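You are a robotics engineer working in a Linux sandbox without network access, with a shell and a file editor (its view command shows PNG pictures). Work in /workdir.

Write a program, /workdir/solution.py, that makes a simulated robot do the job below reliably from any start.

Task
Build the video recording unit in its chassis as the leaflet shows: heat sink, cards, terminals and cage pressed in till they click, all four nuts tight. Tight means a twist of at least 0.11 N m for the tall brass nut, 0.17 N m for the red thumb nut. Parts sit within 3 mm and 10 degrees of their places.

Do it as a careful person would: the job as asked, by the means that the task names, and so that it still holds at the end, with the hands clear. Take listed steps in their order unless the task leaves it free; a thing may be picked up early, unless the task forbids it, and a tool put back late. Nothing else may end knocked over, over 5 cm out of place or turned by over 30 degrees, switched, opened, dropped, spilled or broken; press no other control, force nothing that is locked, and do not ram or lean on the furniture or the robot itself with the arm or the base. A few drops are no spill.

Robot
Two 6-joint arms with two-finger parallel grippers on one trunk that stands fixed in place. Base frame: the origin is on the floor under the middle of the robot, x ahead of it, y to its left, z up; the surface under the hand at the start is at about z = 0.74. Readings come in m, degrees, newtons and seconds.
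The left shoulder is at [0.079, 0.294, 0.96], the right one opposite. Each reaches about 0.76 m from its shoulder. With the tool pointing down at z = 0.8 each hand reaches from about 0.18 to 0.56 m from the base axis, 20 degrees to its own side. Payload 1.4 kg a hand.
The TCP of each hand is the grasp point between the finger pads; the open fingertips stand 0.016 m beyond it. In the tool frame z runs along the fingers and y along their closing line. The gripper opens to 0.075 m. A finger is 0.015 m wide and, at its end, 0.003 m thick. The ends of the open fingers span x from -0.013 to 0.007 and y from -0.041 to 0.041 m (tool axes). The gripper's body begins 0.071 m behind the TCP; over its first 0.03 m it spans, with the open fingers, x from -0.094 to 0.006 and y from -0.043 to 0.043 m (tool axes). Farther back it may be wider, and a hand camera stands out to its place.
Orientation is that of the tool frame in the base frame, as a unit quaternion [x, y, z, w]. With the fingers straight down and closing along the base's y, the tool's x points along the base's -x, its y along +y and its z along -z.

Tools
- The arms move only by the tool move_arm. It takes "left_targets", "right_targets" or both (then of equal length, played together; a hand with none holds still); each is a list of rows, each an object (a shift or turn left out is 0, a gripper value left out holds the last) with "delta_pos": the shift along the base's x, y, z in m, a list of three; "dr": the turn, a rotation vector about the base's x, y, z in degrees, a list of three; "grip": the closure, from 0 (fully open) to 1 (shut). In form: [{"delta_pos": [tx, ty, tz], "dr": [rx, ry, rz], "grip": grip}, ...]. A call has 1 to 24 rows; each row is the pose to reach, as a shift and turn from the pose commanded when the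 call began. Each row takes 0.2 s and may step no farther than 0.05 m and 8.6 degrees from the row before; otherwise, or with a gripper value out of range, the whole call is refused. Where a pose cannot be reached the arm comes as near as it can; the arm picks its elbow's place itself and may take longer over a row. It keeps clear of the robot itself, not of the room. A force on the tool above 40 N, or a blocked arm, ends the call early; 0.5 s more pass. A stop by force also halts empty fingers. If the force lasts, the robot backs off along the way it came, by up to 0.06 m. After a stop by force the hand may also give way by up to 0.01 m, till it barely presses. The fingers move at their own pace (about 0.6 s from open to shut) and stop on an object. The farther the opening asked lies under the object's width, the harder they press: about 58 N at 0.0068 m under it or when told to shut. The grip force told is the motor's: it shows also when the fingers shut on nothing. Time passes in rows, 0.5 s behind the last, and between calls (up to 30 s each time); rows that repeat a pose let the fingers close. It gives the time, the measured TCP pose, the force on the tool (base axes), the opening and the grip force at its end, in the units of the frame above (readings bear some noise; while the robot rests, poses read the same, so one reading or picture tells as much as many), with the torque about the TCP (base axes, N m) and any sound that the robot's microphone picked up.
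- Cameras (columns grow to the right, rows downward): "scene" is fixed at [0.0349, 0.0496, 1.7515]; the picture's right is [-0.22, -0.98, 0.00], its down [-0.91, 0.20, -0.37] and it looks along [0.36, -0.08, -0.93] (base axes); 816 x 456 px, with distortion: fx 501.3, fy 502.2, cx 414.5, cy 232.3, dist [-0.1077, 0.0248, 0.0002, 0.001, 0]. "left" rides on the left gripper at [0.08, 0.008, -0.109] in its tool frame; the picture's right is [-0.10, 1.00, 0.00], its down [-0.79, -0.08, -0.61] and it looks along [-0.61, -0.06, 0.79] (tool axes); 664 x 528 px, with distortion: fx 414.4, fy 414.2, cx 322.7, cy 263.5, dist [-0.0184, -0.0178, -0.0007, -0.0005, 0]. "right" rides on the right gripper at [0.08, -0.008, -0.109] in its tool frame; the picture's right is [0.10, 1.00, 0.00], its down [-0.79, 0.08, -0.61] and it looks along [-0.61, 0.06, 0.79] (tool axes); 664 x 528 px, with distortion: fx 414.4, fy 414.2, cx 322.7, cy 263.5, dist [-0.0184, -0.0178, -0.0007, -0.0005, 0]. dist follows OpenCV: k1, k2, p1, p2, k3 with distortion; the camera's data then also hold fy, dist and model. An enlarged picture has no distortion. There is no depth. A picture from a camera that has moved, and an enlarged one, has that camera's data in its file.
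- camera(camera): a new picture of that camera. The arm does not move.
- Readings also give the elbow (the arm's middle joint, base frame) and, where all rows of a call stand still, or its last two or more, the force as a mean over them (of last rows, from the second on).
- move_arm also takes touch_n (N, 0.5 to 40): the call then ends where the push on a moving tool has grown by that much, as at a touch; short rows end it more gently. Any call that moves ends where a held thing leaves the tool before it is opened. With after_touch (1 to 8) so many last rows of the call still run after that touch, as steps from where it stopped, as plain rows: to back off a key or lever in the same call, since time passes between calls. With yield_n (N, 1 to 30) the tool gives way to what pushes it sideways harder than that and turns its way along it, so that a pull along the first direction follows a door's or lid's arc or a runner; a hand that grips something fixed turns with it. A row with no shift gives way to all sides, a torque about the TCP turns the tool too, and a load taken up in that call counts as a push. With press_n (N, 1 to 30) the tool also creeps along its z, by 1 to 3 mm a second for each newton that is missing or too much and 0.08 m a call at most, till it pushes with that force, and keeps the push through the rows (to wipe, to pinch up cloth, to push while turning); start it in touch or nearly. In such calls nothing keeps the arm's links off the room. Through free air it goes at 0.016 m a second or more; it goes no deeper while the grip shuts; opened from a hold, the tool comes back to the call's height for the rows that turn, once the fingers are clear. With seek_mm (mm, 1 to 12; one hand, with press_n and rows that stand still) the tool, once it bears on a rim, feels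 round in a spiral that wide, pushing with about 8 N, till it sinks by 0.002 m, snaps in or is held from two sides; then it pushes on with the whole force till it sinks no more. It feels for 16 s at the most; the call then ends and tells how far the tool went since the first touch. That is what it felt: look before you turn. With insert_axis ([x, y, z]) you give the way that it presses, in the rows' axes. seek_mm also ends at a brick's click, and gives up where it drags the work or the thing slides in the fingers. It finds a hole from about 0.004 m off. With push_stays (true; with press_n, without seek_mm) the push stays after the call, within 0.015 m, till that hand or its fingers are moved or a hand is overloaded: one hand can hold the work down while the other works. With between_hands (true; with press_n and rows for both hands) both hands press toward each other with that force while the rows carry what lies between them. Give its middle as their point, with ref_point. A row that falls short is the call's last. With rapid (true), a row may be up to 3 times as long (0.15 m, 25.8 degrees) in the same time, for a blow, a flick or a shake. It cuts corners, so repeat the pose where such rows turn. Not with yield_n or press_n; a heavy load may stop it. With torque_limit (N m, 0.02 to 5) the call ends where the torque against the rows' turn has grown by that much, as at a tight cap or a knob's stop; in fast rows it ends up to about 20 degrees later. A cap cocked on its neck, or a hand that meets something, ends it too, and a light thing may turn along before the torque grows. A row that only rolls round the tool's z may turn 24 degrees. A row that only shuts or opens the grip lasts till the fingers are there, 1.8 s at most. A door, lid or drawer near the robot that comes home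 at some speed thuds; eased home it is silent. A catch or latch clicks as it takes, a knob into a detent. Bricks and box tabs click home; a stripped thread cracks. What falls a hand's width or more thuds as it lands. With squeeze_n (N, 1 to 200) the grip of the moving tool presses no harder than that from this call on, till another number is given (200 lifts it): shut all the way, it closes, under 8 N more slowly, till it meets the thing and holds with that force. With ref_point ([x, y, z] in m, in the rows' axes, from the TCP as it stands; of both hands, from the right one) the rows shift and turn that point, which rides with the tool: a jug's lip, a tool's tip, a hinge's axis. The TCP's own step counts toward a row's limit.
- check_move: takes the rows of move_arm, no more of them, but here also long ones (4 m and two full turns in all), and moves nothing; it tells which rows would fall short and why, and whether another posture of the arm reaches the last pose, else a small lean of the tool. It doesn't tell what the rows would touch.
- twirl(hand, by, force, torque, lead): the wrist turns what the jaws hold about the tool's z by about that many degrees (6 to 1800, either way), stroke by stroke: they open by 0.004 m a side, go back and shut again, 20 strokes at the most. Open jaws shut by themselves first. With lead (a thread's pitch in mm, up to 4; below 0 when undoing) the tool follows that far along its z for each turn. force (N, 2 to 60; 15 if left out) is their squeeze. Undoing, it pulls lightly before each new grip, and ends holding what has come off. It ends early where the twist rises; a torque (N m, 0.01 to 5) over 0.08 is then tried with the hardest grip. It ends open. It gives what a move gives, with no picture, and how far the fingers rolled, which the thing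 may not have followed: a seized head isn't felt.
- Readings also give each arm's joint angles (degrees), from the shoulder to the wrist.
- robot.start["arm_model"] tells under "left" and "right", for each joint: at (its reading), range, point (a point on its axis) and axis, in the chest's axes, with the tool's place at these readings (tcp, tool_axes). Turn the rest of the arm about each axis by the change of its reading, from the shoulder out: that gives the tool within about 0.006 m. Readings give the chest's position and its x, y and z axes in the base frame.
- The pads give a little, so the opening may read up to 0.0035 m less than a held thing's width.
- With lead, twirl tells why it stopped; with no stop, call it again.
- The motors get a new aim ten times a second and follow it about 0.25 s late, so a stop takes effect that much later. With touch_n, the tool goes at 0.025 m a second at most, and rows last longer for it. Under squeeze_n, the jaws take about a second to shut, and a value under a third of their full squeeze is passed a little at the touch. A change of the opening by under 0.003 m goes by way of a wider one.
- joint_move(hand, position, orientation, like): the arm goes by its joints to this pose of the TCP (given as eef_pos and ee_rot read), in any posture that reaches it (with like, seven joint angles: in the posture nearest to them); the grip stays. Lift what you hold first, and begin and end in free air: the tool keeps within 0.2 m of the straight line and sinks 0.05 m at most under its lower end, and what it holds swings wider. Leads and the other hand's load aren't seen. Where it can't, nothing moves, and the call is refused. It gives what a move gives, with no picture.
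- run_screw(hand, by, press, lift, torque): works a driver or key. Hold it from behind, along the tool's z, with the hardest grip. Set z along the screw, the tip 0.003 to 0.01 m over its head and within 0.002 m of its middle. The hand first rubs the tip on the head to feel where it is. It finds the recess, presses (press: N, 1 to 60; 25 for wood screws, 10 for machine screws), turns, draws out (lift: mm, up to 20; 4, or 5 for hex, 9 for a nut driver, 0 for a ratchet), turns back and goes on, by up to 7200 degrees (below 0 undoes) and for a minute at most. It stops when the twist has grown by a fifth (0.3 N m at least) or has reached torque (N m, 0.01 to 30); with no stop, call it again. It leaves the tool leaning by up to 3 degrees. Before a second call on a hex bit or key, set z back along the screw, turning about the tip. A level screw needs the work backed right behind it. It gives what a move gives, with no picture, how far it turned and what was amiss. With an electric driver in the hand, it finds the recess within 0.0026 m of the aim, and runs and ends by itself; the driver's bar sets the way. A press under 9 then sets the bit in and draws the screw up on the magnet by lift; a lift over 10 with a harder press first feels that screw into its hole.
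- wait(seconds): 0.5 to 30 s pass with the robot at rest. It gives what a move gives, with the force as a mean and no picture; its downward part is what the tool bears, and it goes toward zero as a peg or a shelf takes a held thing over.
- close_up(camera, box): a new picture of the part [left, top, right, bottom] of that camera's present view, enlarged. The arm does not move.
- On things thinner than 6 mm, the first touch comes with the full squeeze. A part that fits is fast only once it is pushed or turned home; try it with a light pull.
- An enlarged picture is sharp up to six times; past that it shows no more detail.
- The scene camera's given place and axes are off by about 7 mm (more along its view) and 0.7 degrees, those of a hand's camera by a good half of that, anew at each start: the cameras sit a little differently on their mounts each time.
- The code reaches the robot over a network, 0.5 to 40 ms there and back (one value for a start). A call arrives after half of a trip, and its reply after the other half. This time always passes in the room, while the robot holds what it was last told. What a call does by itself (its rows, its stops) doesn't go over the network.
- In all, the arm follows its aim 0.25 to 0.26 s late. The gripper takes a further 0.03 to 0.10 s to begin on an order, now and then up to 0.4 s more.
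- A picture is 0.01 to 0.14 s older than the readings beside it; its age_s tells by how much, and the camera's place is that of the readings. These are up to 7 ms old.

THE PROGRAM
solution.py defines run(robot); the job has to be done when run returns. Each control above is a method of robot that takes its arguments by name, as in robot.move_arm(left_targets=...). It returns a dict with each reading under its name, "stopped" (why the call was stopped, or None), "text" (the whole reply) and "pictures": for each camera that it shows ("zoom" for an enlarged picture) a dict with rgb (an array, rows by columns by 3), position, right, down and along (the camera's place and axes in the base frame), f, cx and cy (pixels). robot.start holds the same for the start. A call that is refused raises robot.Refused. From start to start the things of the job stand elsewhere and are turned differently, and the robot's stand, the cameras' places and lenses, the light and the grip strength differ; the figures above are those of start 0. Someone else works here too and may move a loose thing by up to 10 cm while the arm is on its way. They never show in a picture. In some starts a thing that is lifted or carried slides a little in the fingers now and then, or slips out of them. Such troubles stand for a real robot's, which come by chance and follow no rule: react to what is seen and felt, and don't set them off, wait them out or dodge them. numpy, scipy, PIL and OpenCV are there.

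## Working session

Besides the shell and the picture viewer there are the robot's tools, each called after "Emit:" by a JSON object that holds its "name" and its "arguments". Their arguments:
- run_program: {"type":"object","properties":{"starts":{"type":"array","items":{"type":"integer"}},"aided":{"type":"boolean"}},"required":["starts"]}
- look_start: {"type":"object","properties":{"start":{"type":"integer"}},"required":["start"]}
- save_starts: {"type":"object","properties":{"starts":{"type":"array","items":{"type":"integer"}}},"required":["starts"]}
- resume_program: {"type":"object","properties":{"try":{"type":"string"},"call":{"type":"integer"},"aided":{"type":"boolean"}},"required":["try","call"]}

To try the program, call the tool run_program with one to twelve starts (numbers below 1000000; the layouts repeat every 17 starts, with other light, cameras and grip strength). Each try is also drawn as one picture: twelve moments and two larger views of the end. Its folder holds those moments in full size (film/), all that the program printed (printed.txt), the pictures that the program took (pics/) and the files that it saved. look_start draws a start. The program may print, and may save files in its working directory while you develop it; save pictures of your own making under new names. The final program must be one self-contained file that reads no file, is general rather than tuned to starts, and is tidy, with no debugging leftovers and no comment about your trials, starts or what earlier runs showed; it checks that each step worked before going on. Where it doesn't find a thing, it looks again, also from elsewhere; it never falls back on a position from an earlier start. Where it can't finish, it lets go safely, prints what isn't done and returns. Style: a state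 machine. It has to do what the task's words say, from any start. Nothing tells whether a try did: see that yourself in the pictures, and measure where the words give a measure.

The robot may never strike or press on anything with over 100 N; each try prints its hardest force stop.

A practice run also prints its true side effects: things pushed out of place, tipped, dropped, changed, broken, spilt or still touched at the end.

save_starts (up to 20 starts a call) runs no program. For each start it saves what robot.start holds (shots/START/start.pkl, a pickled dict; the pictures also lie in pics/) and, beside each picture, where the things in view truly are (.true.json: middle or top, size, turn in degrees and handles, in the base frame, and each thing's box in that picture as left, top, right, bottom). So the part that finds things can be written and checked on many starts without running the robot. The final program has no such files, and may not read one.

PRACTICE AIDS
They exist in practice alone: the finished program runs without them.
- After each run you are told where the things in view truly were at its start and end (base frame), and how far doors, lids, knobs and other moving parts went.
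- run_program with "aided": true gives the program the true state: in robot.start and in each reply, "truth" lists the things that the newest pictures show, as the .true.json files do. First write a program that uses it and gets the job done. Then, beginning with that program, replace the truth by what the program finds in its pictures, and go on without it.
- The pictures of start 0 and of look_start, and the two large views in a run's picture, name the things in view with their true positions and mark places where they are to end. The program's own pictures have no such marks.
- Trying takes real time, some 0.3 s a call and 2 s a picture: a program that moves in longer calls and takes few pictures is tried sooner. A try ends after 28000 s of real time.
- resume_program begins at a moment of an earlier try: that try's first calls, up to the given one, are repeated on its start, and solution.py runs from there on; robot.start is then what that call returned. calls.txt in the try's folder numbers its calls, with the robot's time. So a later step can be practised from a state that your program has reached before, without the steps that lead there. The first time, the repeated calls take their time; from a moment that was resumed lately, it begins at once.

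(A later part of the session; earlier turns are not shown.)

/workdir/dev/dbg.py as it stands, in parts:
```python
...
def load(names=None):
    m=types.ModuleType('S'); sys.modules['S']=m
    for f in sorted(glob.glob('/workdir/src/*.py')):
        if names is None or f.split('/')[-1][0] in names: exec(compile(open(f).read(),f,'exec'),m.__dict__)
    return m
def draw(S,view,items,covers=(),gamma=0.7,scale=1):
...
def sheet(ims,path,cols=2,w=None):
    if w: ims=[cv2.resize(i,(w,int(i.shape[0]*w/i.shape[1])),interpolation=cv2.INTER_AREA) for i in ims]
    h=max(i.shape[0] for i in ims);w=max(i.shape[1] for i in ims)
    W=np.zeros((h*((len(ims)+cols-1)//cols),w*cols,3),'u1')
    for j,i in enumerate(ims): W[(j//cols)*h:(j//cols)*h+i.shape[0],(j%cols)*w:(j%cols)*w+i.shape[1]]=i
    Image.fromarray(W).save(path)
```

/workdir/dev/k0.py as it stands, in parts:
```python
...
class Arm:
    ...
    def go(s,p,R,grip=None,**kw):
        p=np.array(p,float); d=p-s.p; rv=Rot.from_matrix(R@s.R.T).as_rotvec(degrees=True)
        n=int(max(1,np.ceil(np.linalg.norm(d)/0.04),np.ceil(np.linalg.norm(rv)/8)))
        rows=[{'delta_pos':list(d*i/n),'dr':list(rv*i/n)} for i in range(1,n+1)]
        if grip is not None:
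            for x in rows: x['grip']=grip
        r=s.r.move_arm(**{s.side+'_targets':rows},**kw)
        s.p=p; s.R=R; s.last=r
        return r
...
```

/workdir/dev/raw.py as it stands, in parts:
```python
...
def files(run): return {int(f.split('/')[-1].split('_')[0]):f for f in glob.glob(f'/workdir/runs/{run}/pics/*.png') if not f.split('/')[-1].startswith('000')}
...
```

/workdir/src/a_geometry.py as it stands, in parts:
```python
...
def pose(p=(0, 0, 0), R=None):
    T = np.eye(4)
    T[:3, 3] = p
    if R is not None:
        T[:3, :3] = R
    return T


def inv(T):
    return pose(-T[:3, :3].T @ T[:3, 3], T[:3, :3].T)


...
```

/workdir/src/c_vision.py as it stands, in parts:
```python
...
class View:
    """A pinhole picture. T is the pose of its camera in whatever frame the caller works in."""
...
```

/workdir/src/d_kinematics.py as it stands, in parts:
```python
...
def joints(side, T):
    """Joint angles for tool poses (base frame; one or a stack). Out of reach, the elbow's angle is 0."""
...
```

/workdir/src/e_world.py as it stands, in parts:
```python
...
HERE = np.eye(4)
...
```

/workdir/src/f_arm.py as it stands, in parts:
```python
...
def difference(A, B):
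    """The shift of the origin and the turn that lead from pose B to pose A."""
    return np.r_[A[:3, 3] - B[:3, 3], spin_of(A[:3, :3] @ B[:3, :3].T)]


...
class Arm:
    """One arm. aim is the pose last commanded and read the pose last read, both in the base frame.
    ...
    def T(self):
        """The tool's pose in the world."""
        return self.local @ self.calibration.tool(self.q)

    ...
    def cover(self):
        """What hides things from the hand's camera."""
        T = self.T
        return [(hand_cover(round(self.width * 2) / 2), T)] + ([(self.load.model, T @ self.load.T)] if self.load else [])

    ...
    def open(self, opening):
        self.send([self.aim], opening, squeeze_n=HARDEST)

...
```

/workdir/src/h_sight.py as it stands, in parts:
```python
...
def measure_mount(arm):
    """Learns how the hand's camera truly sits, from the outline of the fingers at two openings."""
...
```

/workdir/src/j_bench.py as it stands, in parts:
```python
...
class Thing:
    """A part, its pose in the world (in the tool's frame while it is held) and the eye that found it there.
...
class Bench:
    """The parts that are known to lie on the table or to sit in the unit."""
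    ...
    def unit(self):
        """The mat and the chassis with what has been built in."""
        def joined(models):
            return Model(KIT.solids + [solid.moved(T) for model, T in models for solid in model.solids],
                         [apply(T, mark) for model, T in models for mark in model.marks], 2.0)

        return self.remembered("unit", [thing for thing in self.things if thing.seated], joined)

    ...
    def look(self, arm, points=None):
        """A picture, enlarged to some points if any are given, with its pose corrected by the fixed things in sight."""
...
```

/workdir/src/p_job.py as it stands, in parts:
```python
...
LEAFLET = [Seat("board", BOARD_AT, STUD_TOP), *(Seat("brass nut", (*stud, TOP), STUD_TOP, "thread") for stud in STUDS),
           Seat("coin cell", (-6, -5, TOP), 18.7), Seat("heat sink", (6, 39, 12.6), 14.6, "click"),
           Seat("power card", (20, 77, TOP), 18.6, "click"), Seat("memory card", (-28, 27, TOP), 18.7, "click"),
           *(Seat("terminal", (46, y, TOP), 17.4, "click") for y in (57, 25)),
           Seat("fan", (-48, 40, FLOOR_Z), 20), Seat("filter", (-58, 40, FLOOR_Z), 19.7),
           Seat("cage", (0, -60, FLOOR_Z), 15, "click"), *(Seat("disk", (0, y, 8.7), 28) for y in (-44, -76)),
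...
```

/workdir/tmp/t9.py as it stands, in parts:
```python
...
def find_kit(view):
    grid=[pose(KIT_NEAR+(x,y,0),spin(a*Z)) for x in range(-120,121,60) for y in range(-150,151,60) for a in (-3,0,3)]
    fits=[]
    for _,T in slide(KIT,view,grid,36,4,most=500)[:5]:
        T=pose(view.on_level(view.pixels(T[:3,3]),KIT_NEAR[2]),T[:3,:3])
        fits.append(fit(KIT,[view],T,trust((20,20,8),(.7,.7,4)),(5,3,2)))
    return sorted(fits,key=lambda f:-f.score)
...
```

```bash
cd /workdir; sed -n 130,166p src/b_models.py; cat src/d_kinematics.py; cat > tmp/r156.py <<'E'
import sys; sys.path.insert(0,'/workdir/dev')
from raw import *
run='035_start156';F=files(run)
def pic(f):
    p=json.load(open(f[:-3]+'json'));p['rgb']=np.array(Image.open(f).convert('RGB'));return p
st=pickle.load(open('/workdir/shots/3/start.pkl','rb'))
kit=find_kit(View(pic(f'/workdir/runs/{run}/pics/000_scene.png'))).T
class R:
    start=st; k=0
    def close_up(s,**a): s.k+=1; return {'pictures':{'zoom':pic(F[(979,981)[s.k-1]])}}
arm=Arm(R(),'right',kit)
def op(o): arm.width=o
arm.open=op
print('mount',measure_mount(arm),difference(arm.mount,arm.told_mount))
b=Bench(kit);b.things=[]
for s in LEAFLET[:16]:
    t=Thing(s.kind,pose(s.place));t.seated=True;b.things.append(t)
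for n in (983,985,988,990,993,995):
    v=View(pic(F[n]));arm.read=v.told@inv(arm.told_mount);arm.q=joints('right',arm.read)
    arm.picture=lambda points=None:v
    print(n,b.look(arm)[1],len(arm.whites),len(arm.calibration.sightings))
E
python tmp/r156.py
```

```text
    "cage": cage_model(),
    "disk": Model([block((0, 0), (100, 14.7), (0, 70), "black")], paints=[block((0, 0), (94, 16), (3, 67), "label")]),
    "lid": lid_model(),
    "red nut": Model([barrel(at(0, 0, 0), 5.8, 5, "red"), barrel(at(0, 0, 5), 11.8, 9, "red")],
                     [ring(at(0, 0, z), 2.85) for z in (0, 14)], 0.6)}

# The finger's sections from its tip back: z, the x of its slanted edge and its thickness.
FINGER = ((16, -5.2, 2.8), (0.5, -18.7, 5.4), (-11, -31.5, 7.4), (-34, -60, 17), (-47, -94, 23.5), (-68, -94, 23.5))
FINGER_FRONT, WIDEST = 6.0, 75.0
FINGER_TIP = np.array([(x, 0, FINGER[0][0]) for x in (FINGER[0][1], FINGER_FRONT)])


def finger_solids(width):
    return [Solid([(x, sign * (width / 2 + y), z) for z, back, thick in pair for x in (FINGER_FRONT, back) for y in (0, thick)],
                  "hand") for sign in (-1, 1) for pair in zip(FINGER, FINGER[1:])]


def body_solids(side):
    eye = 8 * SIDES[side]
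    cube = at(86, eye, -116) + np.array(list(itertools.product((-11.5, 11.5), repeat=3))) @ spin(37.6 * Y)
    return [box((-94, 6), (-43, 43), (-86, -56), "hand"), box((-94, -70), (-20, 20), (-112, -86), "hand"),
            barrel(at(-44, 0, -205), 30, 120, "hand"), box((-15, 80), span(eye, 11), (-122, -110), "hand"),
            Solid(cube, "hand")]


@functools.lru_cache(64)
def hand_cover(width):
    """What the hand hides from its own camera."""
    return Model(finger_solids(width) + [box((-94, 6), (-43 - width / 4, 43 + width / 4), (-86, -54), "hand")], halo=1.0)


def finger_outlines(width):
    """The lines that bound both fingers in the picture of their own camera."""
    lines = ([(-5.13, 0, 16), (-18.66, 0, 0.5), (-38.18, 1.96, -17), (-60.14, 0.16, -34)],
             [(6, 2.81, 15.36), (6, 7.41, -11.11), (6, 16.43, -33)], [(6, 2, 16), (6, 0, 16), (-5.13, 0, 16)])
    marks = [(np.array(line) + width / 2 * Y) * (1, sign, 1) for line in lines for sign in (-1, 1)]
    return Model([box((-1, 1), (-1, 1), (40, 41), "hand", False)], marks, 0.8)

# -------------------------------------------------------------------------------------------------- kinematics

SHOULDER, SHOULDER_OUT, UPPER, FORE, WRIST = np.array([60.0, 300.0, 960.0]), 20.0, 264.0, 252.24, 74.0
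FLANGE = np.array([-44.0, 0.0, -166.3])
JOINT_LOW = np.array([-115.0, -80.0, 11.0, -69.0, -82.0, -112.0])
JOINT_HIGH = np.array([115.0, 110.0, 145.0, 97.0, 82.0, 112.0])
STRAIGHTEST, STRETCHED = JOINT_LOW[2], 18.5
DOWN = np.diag([-1.0, 1.0, -1.0])
TRUNK_ZONE = (162.0, 852.0)


def chain(side, q):
    """The tool's pose and each joint's point and axis (base frame) for joint angles: waist, shoulder, elbow,
    wrist pitch, wrist yaw and roll."""
    q = np.radians(q)
    out, across = np.array([np.cos(q[0]), np.sin(q[0]), 0]), np.array([-np.sin(q[0]), np.cos(q[0]), 0])
    lean = np.cumsum(q[1:4])[:, None]
    links = np.sin(lean) * out + np.cos(lean) * Z
    base = SHOULDER * (1, SIDES[side], 1)
    points = np.cumsum([base, SHOULDER_OUT * out, *(links * [[UPPER], [FORE], [WRIST]]), 0 * Z], axis=0)
    hinge = np.cos(lean[2]) * out - np.sin(lean[2]) * Z
    z, sideways = np.cos(q[4]) * links[2] + np.sin(q[4]) * across, np.cos(q[4]) * across - np.sin(q[4]) * links[2]
    R = np.array([np.cos(q[5]) * hinge + np.sin(q[5]) * sideways, np.cos(q[5]) * sideways - np.sin(q[5]) * hinge, z]).T
    return pose(points[4] - R @ FLANGE, R), points, np.array([Z, across, across, across, -hinge, z])


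def forward(side, q):
    """The rotations and places (base frame) of the tool for a stack of joint angles."""
    lean = np.cumsum(q[:, 1:4], 1)
    R = Rotation.from_euler("ZY", np.c_[q[:, 0], lean[:, 2]], degrees=True)
    R = (R * Rotation.from_euler("XZ", q[:, 4:] * (-1, 1), degrees=True)).as_matrix()
    out, up = (f(np.radians(lean)) @ (UPPER, FORE, WRIST) for f in (np.sin, np.cos))
    wrist = np.c_[(out + SHOULDER_OUT)[:, None] * np.c_[np.cos(np.radians(q[:, 0])), np.sin(np.radians(q[:, 0]))], up]
    return R, SHOULDER * (1, SIDES[side], 1) + wrist - R @ FLANGE


def trunk_room(side, q):
    """For a stack of postures: how far the hand stays from the zone that the robot keeps free round its trunk."""
    R, p = map(np.float32, forward(side, q))
    points, corners = hand_outline(side)
    room = (R[:, 0] @ corners.T).min(1) + p[:, 0] - TRUNK_ZONE[0]
    near = room < 20
    x, z = (R[near, k] @ points.T + p[near, k, None] for k in (0, 2))
    room[near] = np.maximum(x - TRUNK_ZONE[0], z - TRUNK_ZONE[1]).min(1)
    return room


@functools.cache
def hand_outline(side):
    """Points along the ridges of the hand, and those of them that span its hull."""
    ridges = [ridge for solid in finger_solids(WIDEST) + body_solids(side) for ridge in solid.ridges()]
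    points = np.vstack([*ridges, along(ridges, 15)[0]])
    points = np.float32(points[np.unique(np.floor(points / 14), axis=0, return_index=True)[1]])
    return points, points[ConvexHull(points).vertices]


def joints(side, T):
    """Joint angles for tool poses (base frame; one or a stack). Out of reach, the elbow's angle is 0."""
    x, z = T[..., :3, 0], T[..., :3, 2]
    w = T[..., :3, 3] + T[..., :3, :3] @ FLANGE - SHOULDER * (1, SIDES[side], 1)
    waist = np.arctan2(w[..., 1], w[..., 0])
    c, s = np.cos(waist), np.sin(waist)
    yaw = np.arcsin(np.clip(c * z[..., 1] - s * z[..., 0], -1, 1))
    lean = np.arctan2(c * z[..., 0] + s * z[..., 1], z[..., 2]) % (2 * np.pi)
    u = np.hypot(w[..., 0], w[..., 1]) - SHOULDER_OUT - WRIST * np.sin(lean)
    v = w[..., 2] - WRIST * np.cos(lean)
    elbow = np.arccos(np.clip((u * u + v * v - UPPER ** 2 - FORE ** 2) / (2 * UPPER * FORE), -1, 1))
    shoulder = np.arctan2(u, v) - np.arctan2(FORE * np.sin(elbow), UPPER + FORE * np.cos(elbow))
    x_out, x_across = c * x[..., 0] + s * x[..., 1], c * x[..., 1] - s * x[..., 0]
    roll = np.arctan2(np.cos(yaw) * x_across - np.sin(yaw) * (np.sin(lean) * x_out + np.cos(lean) * x[..., 2]),
                      np.cos(lean) * x_out - np.sin(lean) * x[..., 2])
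    return np.degrees(np.stack([waist, shoulder, elbow, lean - shoulder - elbow, yaw, roll], -1))


def leeway(q):
    """Degrees by which the joint nearest to its limit stays inside it. Those of a stretched elbow count less."""
    spare = q - JOINT_LOW
    spare[..., 2] = np.interp(spare[..., 2], (-11, 0, 10, 150), (-8, 0, 2.5, 72.5))
    return np.minimum(spare, JOINT_HIGH - q).min(-1)


def bent(q, least):
    """The posture, drawn in if its elbow is bent by less than that."""
    return q + max(least - q[2], 0) * np.array([0, -0.5, 1, -0.5, 0, 0])


def jacobian(side, q, point=None):
    """Shift (mm) of the TCP or another point of the tool, and turn (degrees), for a degree of each joint."""
    T, points, axes = chain(side, q)
    return np.vstack([np.radians(np.cross(axes, (T[:3, 3] if point is None else point) - points)).T, axes.T])
mount 0.8351957114828529 [ 1.68 -0.06 -4.62  0.19  0.17  0.1 ]
983 0.0 0 0
985 0.0 0 0
988 0.0 0 0
990 0.0 0 0
993 0.0 0 0
995 0.0 0 0
```

View /workdir/runs/035_start159/film/10_1078s.png

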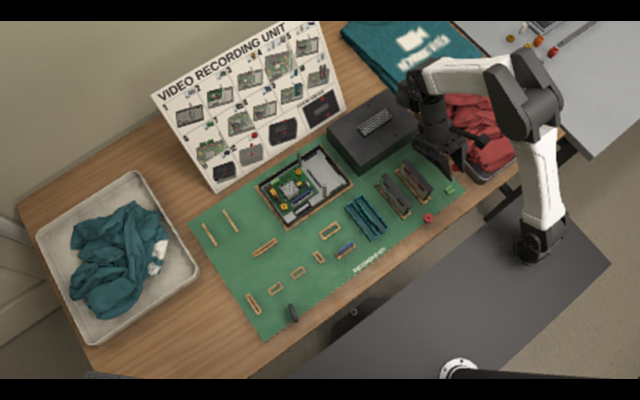

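```bash
cd /workdir; sed -i 's/^run=/S.debug=print\nrun=/' tmp/r156.py; cat >> tmp/r156.py <<'E'
ims=[]
for n in (983,985,988):
    v=View(pic(F[n]));arm.read=v.told@inv(arm.told_mount);arm.q=joints('right',arm.read);v.T=arm.T@arm.mount
    ims.append((draw(S,v,[(b.unit(),HERE)],arm.cover()),str(n)))
sheet(ims,3,560)
E
python tmp/r156.py; sed -n 150,276p src/c_vision.py
```

```text
mount 0.8351957114828529 [ 1.68 -0.06 -4.62  0.19  0.17  0.1 ]
  register 0.69 n164 shift 23.8 miss [ 1.1 19.8 11.8  4.2 -5.  -1.3] 
983 0.0 0 0
  register 0.70 n143 shift 24.3 miss [ 2.5 16.1 15.8  3.  -5.4 -1. ] 
985 0.0 0 0
  register 0.71 n170 shift 24.4 miss [ 2.9 17.6 20.4  3.8 -5.  -1.1] 
988 0.0 0 0
  register 0.65 n181 shift 24.4 miss [ 1.1 18.1 21.5  4.3 -4.8 -1. ] 
990 0.0 0 0
  register 0.69 n153 shift 24.2 miss [ 4.5 18.4 16.6  3.  -5.6 -0.5] 
993 0.0 0 0
  register 0.35 n126 shift 24.4 miss [ 2.  34.9  7.2 -1.2 -2.   1.3] 
995 0.0 0 0
    p, t = model.outline(eye)
    sight = (p - eye) / np.linalg.norm(p - eye, axis=1, keepdims=True)
    keep = view.inside(view.pixels(apply(T, p))) & (np.abs((sight * t).sum(1)) < 0.97)
    keep &= apply(inv(view.T) @ T, p)[:, 2] > 20
    p, t = p[keep], t[keep]
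    if len(p) > 3 * most:
        pick = np.random.default_rng(0).permutation(len(p))[:3 * most]
        p, t = p[pick], t[pick]
    for other, where in [(model, T), *covers]:
        if len(p):
            local = inv(where) @ T
            keep = ~other.hides(apply(local, eye), apply(local, p), -0.12 if other is model else other.halo)
            p, t = p[keep], t[keep]
    return p, t


def image_normals(view, points, tangents):
    here = view.pixels(points)
    d = view.pixels(points + 0.1 * tangents) - here
    return here, d[:, ::-1] * (1, -1) / (np.linalg.norm(d, axis=1, keepdims=True) + 1e-12)


def pixel_rates(view, points, normals, about):
    """How far each point moves along its image normal for a shift (mm) and a turn (degrees) about a point."""
    q = apply(inv(view.T), points)
    g = view.f / q[:, 2:] * np.c_[normals, -(normals * q[:, :2]).sum(1) / q[:, 2]] @ view.T[:3, :3].T
    return np.c_[g, np.radians(np.cross(points - about, g))]


def nearest_crossing(offsets, strengths, now, sigma):
    """Soft choice among the edges met: the way still to go, and how much it counts."""
    w = strengths * np.exp(-0.5 * ((offsets - now[:, None]) / sigma) ** 2)
    total = w.sum(1)
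    return (w * offsets).sum(1) / (total + 1e-9) - now, total / (total + 0.3)


def uncrowded(pixels, cell):
    """Weights that let all the points in one cell of the picture count as one."""
    _, which, counts = np.unique(np.round(pixels / cell) @ (1, 1e4), return_inverse=True, return_counts=True)
    return 1 / counts[which]


def trust(shift, turn):
    """Information matrix of a pose known to so many mm and degrees (numbers or triples)."""
    return np.diag(1 / np.r_[np.broadcast_to(shift, 3), np.broadcast_to(turn, 3)].astype(float) ** 2)


class Fit:
    """A pose, the share of the model's edges found there, their number and the information on the pose:
    in all, and from the pictures alone."""

    def __init__(self, T, score=0.0, count=0, info=None, seen=None):
        self.T, self.score, self.count, self.info, self.seen = T, score, count, info, seen


def fit(model, views, T, prior, blurs=(2.0, 1.0, 0.5, 0.25), covers=(), about=None, anchor=None, most=600, bias=EDGE_BIAS):
    """Pulls a model onto the edges in the views, from far (blurs, in mm) to near.

    prior is the information on the pose anchor (T if none), for shifts of and turns about the point about.
    Edges may show some bias outside or inside their places, so in each view the model may seem farther or nearer.
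    """
    anchor = T if anchor is None else anchor
    local = model.middle if about is None else apply(inv(T), about)
    result, farther = Fit(T, info=prior), np.zeros(len(views))
    for blur in blurs:
        groups = []
        for k, view in enumerate(views):
            p, t = seen_edges(model, T, view, covers, most)
            if len(p) > 3:
                ray = (apply(T, p.mean(0)) - view.T[:3, 3]) * bias / max(np.linalg.norm(p.std(0)), 6)
                world = apply(T, p) + farther[k] * ray
                pixels, normals = image_normals(view, world, t @ T[:3, :3].T)
                sigma = max(blur * view.f / np.median(apply(inv(view.T), world)[:, 2]), 0.7)
                groups.append((k, ray, p, pixels, normals, sigma, view.crossings(pixels, normals, 3 * sigma)))
        if not groups:
            return Fit(T, info=prior)
        for _ in range(5):
            centre, found = apply(T, local), []
            H = block_diag(prior, np.eye(len(views)))
            b = -H @ np.r_[centre - apply(anchor, local), spin_of(T[:3, :3] @ anchor[:3, :3].T), farther]
            for k, ray, p, pixels, normals, sigma, (offsets, strengths) in groups:
                world = apply(T, p) + farther[k] * ray
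                now = ((views[k].pixels(world) - pixels) * normals).sum(1)
                way, weight = nearest_crossing(offsets, strengths, now, sigma)
                J = pixel_rates(views[k], world, normals, centre + farther[k] * ray)
                J = np.c_[J, np.outer(J[:, :3] @ ray, np.arange(len(views)) == k)]
                w = weight / (1.5 * sigma) ** 2 * min(1.0, 150 / len(p))
                H += J.T @ (J * w[:, None])
                b += J.T @ (w * way)
                found.append((strengths * np.exp(-0.5 * ((offsets - now[:, None]) / (1.3 * sigma)) ** 2)).max(1))
            step = 1.3 * np.linalg.solve(H, b)
            T, farther = shifted(turned(T, step[3:6], centre), step[:3]), farther + step[6:]
        shares = np.concatenate([uncrowded(pixels, 2 * sigma) for _, _, _, pixels, _, sigma, _ in groups])
        info = H[:6, :6] - H[:6, 6:] @ np.linalg.solve(H[6:, 6:], H[6:, :6])
        result = Fit(T, float(np.average(np.concatenate(found), weights=shares)), len(shares), info, info - prior)
    return result


def evidence(model, found, view, covers):
    """How much speaks for a fit: its score, weighed by the length of the edges that it explains."""
    points = apply(found.T, seen_edges(model, found.T, view, covers, 2000)[0])
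    cell = max(1.5, model.radius / 30) * view.f / np.linalg.norm(apply(found.T, model.middle) - view.T[:3, 3])
    return len(np.unique(np.round(view.pixels(points) / cell), axis=0)) * (found.score - 0.3)


def slide(model, view, poses, reach, cell, covers=(), most=250):
    """Slides each pose across the picture by up to reach mm, in steps of about cell mm: [(score, pose)], best first."""
    depth = np.linalg.norm(apply(poses[0], model.middle) - view.T[:3, 3])
    level = int(np.clip(np.round(np.log2(cell * view.f / depth)), 0, 4))
    scale = 2 ** level
    r = int(np.ceil(reach * view.f / depth / scale))
    planes = np.pad(view.edge_planes(level), ((0, 0), (r + 1, r + 1), (r + 1, r + 1)))
    windows = np.lib.stride_tricks.sliding_window_view(planes, (2 * r + 1, 2 * r + 1), (1, 2))
    results = []
    for T in poses:
        p, t = seen_edges(model, T, view, covers, most)
        if len(p) < 12:
            continue
        pixels, normals = image_normals(view, apply(T, p), t @ T[:3, :3].T)
        direction = np.round(np.arctan2(normals[:, 1], normals[:, 0]) / np.pi * DIRECTIONS).astype(int) % DIRECTIONS
        u, v = np.round(pixels / scale).astype(int).T + 1
        weight = np.bincount(direction)[direction] ** -0.4
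        scores = np.tensordot((weight / weight.sum()).astype(np.float32), windows[direction, v, u], 1)
        dv, du = np.unravel_index(scores.argmax(), scores.shape)
        way = view.T[:3, :3] @ [du - r, dv - r, 0] * scale * np.median(apply(inv(view.T) @ T, p)[:, 2]) / view.f
        results.append((float(scores.max()), shifted(T, way)))
    return sorted(results, key=lambda item: -item[0])
```

View /workdir/tmp/a.png

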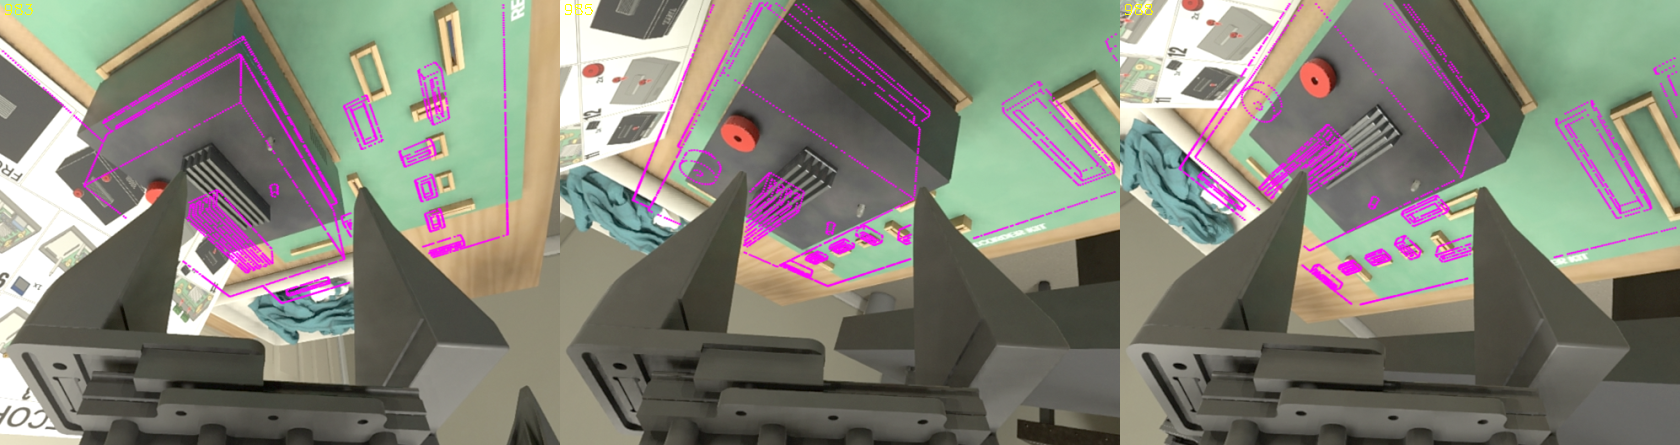

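```bash
cd /workdir; awk '$1>=112 && $1<=160' runs/035_start152/calls.txt | tr '\n' ';' | sed 's/move_arm/m/g'; echo; cat src/m_nuts.py; cat dev/runner.py | head -120; cat tmp/h9.py
```

```text
112 130.0 s wait;113 130.7 s m;114 131.7 s wait;115 131.7 s camera;116 131.8 s close_up;117 132.9 s m;118 133.6 s m;119 134.6 s wait;120 135.5 s m;121 136.8 s m;122 137.8 s wait;123 138.9 s m;124 143.9 s m;125 144.9 s wait;126 144.9 s camera;127 145.0 s close_up;128 146.3 s m;129 147.4 s m;130 148.3 s m;131 149.8 s m;132 150.7 s m;133 151.7 s wait;134 152.6 s m;135 153.9 s m;136 154.9 s wait;137 159.5 s m;138 160.5 s wait;139 160.5 s camera;140 160.6 s close_up;141 161.9 s m;142 162.9 s wait;143 164.0 s m;144 164.0 s camera;145 164.0 s close_up;146 165.3 s m;147 166.3 s wait;148 167.4 s m;149 167.5 s camera;150 167.5 s close_up;151 170.4 s m;152 171.4 s wait;153 172.1 s m;154 173.2 s wait;155 173.2 s camera;156 173.2 s close_up;157 178.9 s m;158 179.6 s m;159 180.6 s wait;160 181.3 s m;

# ----------------------------------------------------------------------------------------------- turning the nuts

STROKE_STEP, ELBOW_STEP, LONGEST_STROKE, NUT_GAP = 3.75, 4.8, 105.0, 3.0
TIGHT = {"brass nut": 0.11, "red nut": 0.17}
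THREAD, FREE_TURN, NUT_PLAY = 4.5, 1800, 6.5


class Stroke:
    """The tool poses of a clockwise turn about a nut's axis, and the arm that makes it."""

    def __init__(self, arm, tools, width, nut):
        self.arm, self.tools, self.width, self.nut = arm, tools, width, nut
        self.degrees = STROKE_STEP * (len(tools) - 1)

    def postures(self, order, force=(0, 0, 0)):
        tools = self.tools[::order]
        steps = sorted({1, *range(1, len(tools), 2), len(tools) - 1})
        return [self.arm.posture(tools[k], force, apply(inv(tools[k]), self.nut)) for k in steps]

    def regrip(self):
        """Stops pressing, opens the fingers, turns back round the nut and shuts them."""
        arm = self.arm
        if arm.slipped:
            stopped_at = arm.T
            arm.open(self.width + 2 * NUT_GAP)
            arm.learn_aim(stopped_at)
            debug("   after slip", difference(arm.T, stopped_at).round(1))  #d
        aims = arm.rows([arm.q, arm.q, *self.postures(-1)])
        if not arm.send(aims + aims[-1:] * 2, [arm.opening] + [self.width + 2 * NUT_GAP] * len(aims) + [0], False):
            raise Trouble("the arm was stopped at the nut")

    def turn(self, stages=1):
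        """Turns the nut in so many stages, or till the fingers slip. Gives the twist (N m) that it bears after each."""
        arm, postures, twists = self.arm, np.array(self.postures(1, -1.5 * Z)), []
        if not shut_on(arm, self.width):
            raise Trouble("the fingers did not close on the nut")
        for stage in np.array_split(postures, min(stages, len(postures))):
            if not arm.steer(stage, checked=False) and not arm.slipped:
                raise Trouble("the arm was stopped at the nut")
            twists.append(arm.moment[2] + np.cross(arm.T[:3, 3] - self.nut, arm.force)[2] / 1000)
            if arm.slipped:
                break
        return np.array(twists)


def longest_run(free):
    """The indices of the longest unbroken run of true values round a circle."""
    ends = np.flatnonzero(np.diff(np.r_[0, free, free, 0])).reshape(-1, 2)
    return np.arange(*max(ends, key=np.ptp, default=(0, 0)))[:len(free)] % len(free)


def best_stroke(arms, relief, kind, place, prices, trim):
    """The longest and safest turn that one of the arms can make at a nut, less so many steps at each end."""
    grips, most = grips_of(kind), int(LONGEST_STROKE / STROKE_STEP) + 1
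    nuts = np.array([pose(place, spin(-a * Z)) for a in np.arange(0, 360, STROKE_STEP)])
    useful = (grips.poses[:, 2, 2] < -0.5) & (grips.poses[:, 1, 1] > 0) & (grips.group % 2 == 0)
    useful &= grips.cost < grips.least(grips.cost)[grips.group] + 0.35
    best, stroke = 0, None
    for (side, arm), number in itertools.product(arms.items(), np.flatnonzero(useful)):
        tools, width = nuts @ grips.poses[number], grips.width[number]
        elbow = arm.readings(tools)[:, 2]
        spare = (arm.reach(tools) - LEEWAY) * (np.abs(np.roll(elbow, 1) - np.roll(elbow, -1)) < 2 * ELBOW_STEP)
        for rough in (True, False):
            if (spare > 0).sum() * STROKE_STEP + 30 < best:
                spare[:] = 0
            room = relief.room(tools[spare > 0], hand_shell(side, width + 2 * NUT_GAP, rough))
            spare[spare > 0] = np.minimum(spare[spare > 0], 3 * (room - 0.7))
        for least, bonus in ((0, 0), (2, 12), (5, 24), (10, 30)):
            run = longest_run(spare > least)
            count = min(max(len(run) - 2 * trim, 7), len(run), most)
            run = run[(len(run) - count) // 2:][:count]
            worth = STROKE_STEP * (len(run) - 1) + bonus - 10 * (grips.cost[number] + prices[side])
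            if len(run) > 3 and worth > best:
                best, stroke = worth, Stroke(arm, tools[run], width, np.array(place))
    return stroke
"""Runs the src modules with debugging output, state pickles and resume."""
from dbg import *
import os,time,io,json,traceback
S=load()
from data import KIND
CFG=json.load(open('/workdir/dev/cfg.json'))
class Spy:
    def __init__(s,r): s.r=r;s.start=r.start;s.Refused=r.Refused;s.n=0;s.pics=0;s.t=r.start.get('t',0);s.truth={};s.see(r.start)
    job=None
    def kit(s,j):
        k=S.inv(j.bench.trunk)[:3,3]-(560,-13,750);return np.r_[np.round(k[:2]/50)*50,0]+(560,-12.85,750)
    def see(s,x):
        s.t=x.get('t',s.t)
        if x.get('truth'): s.last_truth=x['truth']
    def __getattr__(s,k):
        def f(**kw):
            s.n+=1;x=getattr(s.r,k)(**kw);s.see(x);s.pics+=k in('camera','close_up')
            odd=[l for l in x['text'].split('\n') if l.strip() and not l.startswith(('left_','right_','chest','t:','left joints allow','right joints allow','stops so far','heard'))]
            if k not in('camera','close_up') and odd: debug('  !!',k,odd[0][:150])
            s.last=x
            if x.get('truth') and k=='close_up' and s.job and s.job.todo and s.job.state.value in('align','lower','inspect','locate','approach','reach_nut'):
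                j=s.job;T=[t for t in x['truth'] if KIND.get(t['name'])==j.todo[0].kind];f=[t for t in x['truth'] if t['name']=='dust filter']
                for t in T[:2]: debug('     true',np.round(1000*np.array(t['centre'])-s.kit(j),1).tolist(),'yaw',t['yaw'],'tilt',t['tilt'],np.round(1000*np.array(t['foot_top_z'])-750).tolist())
            return x
        return f
SPY=None;LOG=None;NS=[0]
def debug(*a):
    print('%4d %6.1f'%(SPY.n,SPY.t),*a,file=LOG,flush=True)
def snap(name,view,items,covers=()):
    NS[0]+=1;os.makedirs('snaps',exist_ok=True)
    im=draw(S,view,items,covers);cv2.putText(im,'%d %s'%(SPY.n,name),(4,24),0,.8,(255,255,255),2)
    Image.fromarray(im).save('snaps/%04d_%03d.jpg'%(SPY.n,NS[0]%1000),quality=82)
    if CFG.get('keep'):
        v=dict(rgb=cv2.imencode('.jpg',view.rgb,[1,97])[1],f=view.f,centre=view.centre,T=view.T,name=name,items=[T for m,T in items],kinds=[next((k for k,x in S.MODELS.items() if x is m),None) for m,T in items])
        pickle.dump(v,open('snaps/%04d_%03d.pkl'%(SPY.n,NS[0]%1000),'wb'))
TRACE=[]
def trace(arm,aims): CFG.get('keep') and TRACE.append(dict(n=SPY.n,side=arm.side,aims=np.array([S.joints(arm.side,T) for T in aims]),q=arm.q,force=arm.force,moment=arm.moment,width=arm.width,told=SPY.last[arm.side+'_joint angles']))
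S.print=lambda *a:None;S.debug=debug;S.snap=snap;S.trace=trace
class P(pickle.Pickler):
    def persistent_id(s,o): return 'robot' if o is SPY else None
def dump(job,path):
    c=None
    if job.bench: c,job.bench.cache=job.bench.cache,{}
    with open(path,'wb') as f: P(f).dump(job)
    if job.bench: job.bench.cache=c
def restore(path,robot=None):
    class U(pickle.Unpickler):
        def persistent_load(s,k): return robot
    return U(open(path,'rb')).load()
def run(robot):
    global SPY,LOG
    SPY=Spy(robot);LOG=open('debug.txt','w');os.makedirs('states',exist_ok=True);S.SPY=SPY
    if SPY.t>0:
        CFG.update(CFG.get('by',{}).get(os.getcwd().split('start')[-1],{}))
        job=restore(CFG['resume'],SPY);SPY.n=int(os.path.basename(CFG['resume']).split('_')[0])
    else: job=S.Job(SPY)
    SPY.job=job
    if CFG.get('hook'): exec(open(CFG['hook']).read(),dict(S.__dict__,S=S,job=job,SPY=SPY,CFG=CFG))
    n=0
    skipped=[]
    while job.state is not S.State.DONE:
        if job.state.value in('next_step','plan','locate','reach_nut','search','recover','give_up'): dump(job,'states/%04d_%s.pkl'%(SPY.n,job.state.value))
        if CFG.get('until') and eval(CFG['until'],dict(S.__dict__,job=job,n=n,t=SPY.t)): break
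        t0=time.process_time();st=job.state
        try: job.step()
        except Exception:
            debug('CRASH',traceback.format_exc());print(traceback.format_exc()[-400:])
            job.state=S.State.DONE if st in(S.State.GIVE_UP,S.State.FINISH) or not job.bench else S.State.GIVE_UP
        n+=1
        if st is S.State.GIVE_UP and job.state is S.State.FINISH and not job.arm.load and CFG.get('go_on',1) and job.todo[0].kind!='board':
            job.now.thing and setattr(job.now.thing,'seated',True);skipped.append(job.todo.pop(0).kind);job.state=S.State.NEXT_STEP
        if time.process_time()-t0>6: debug('  slow',st.value,'%.1f'%(time.process_time()-t0))
    print('skipped',skipped,'left',[x.kind for x in job.todo]);debug('skipped',skipped,'left',[x.kind for x in job.todo])
    pickle.dump(TRACE,open('trace.pkl','wb'));dump(job,'end.pkl');debug('end',job.state.value,'pics',SPY.pics,'cpu %.0f'%time.process_time())
    print('calls',SPY.n,'t',SPY.t,'pics',SPY.pics)
import os
if os.getcwd().endswith('start116'):
    orig=S.Job.next_step
    def ns(self):
        if self.todo and self.todo[0].kind=='cage':
            lid=self.bench.loose('lid')[0];lid.T=S.pose((7,-147,23))
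        return orig(self)
    S.Job.next_step=ns
```

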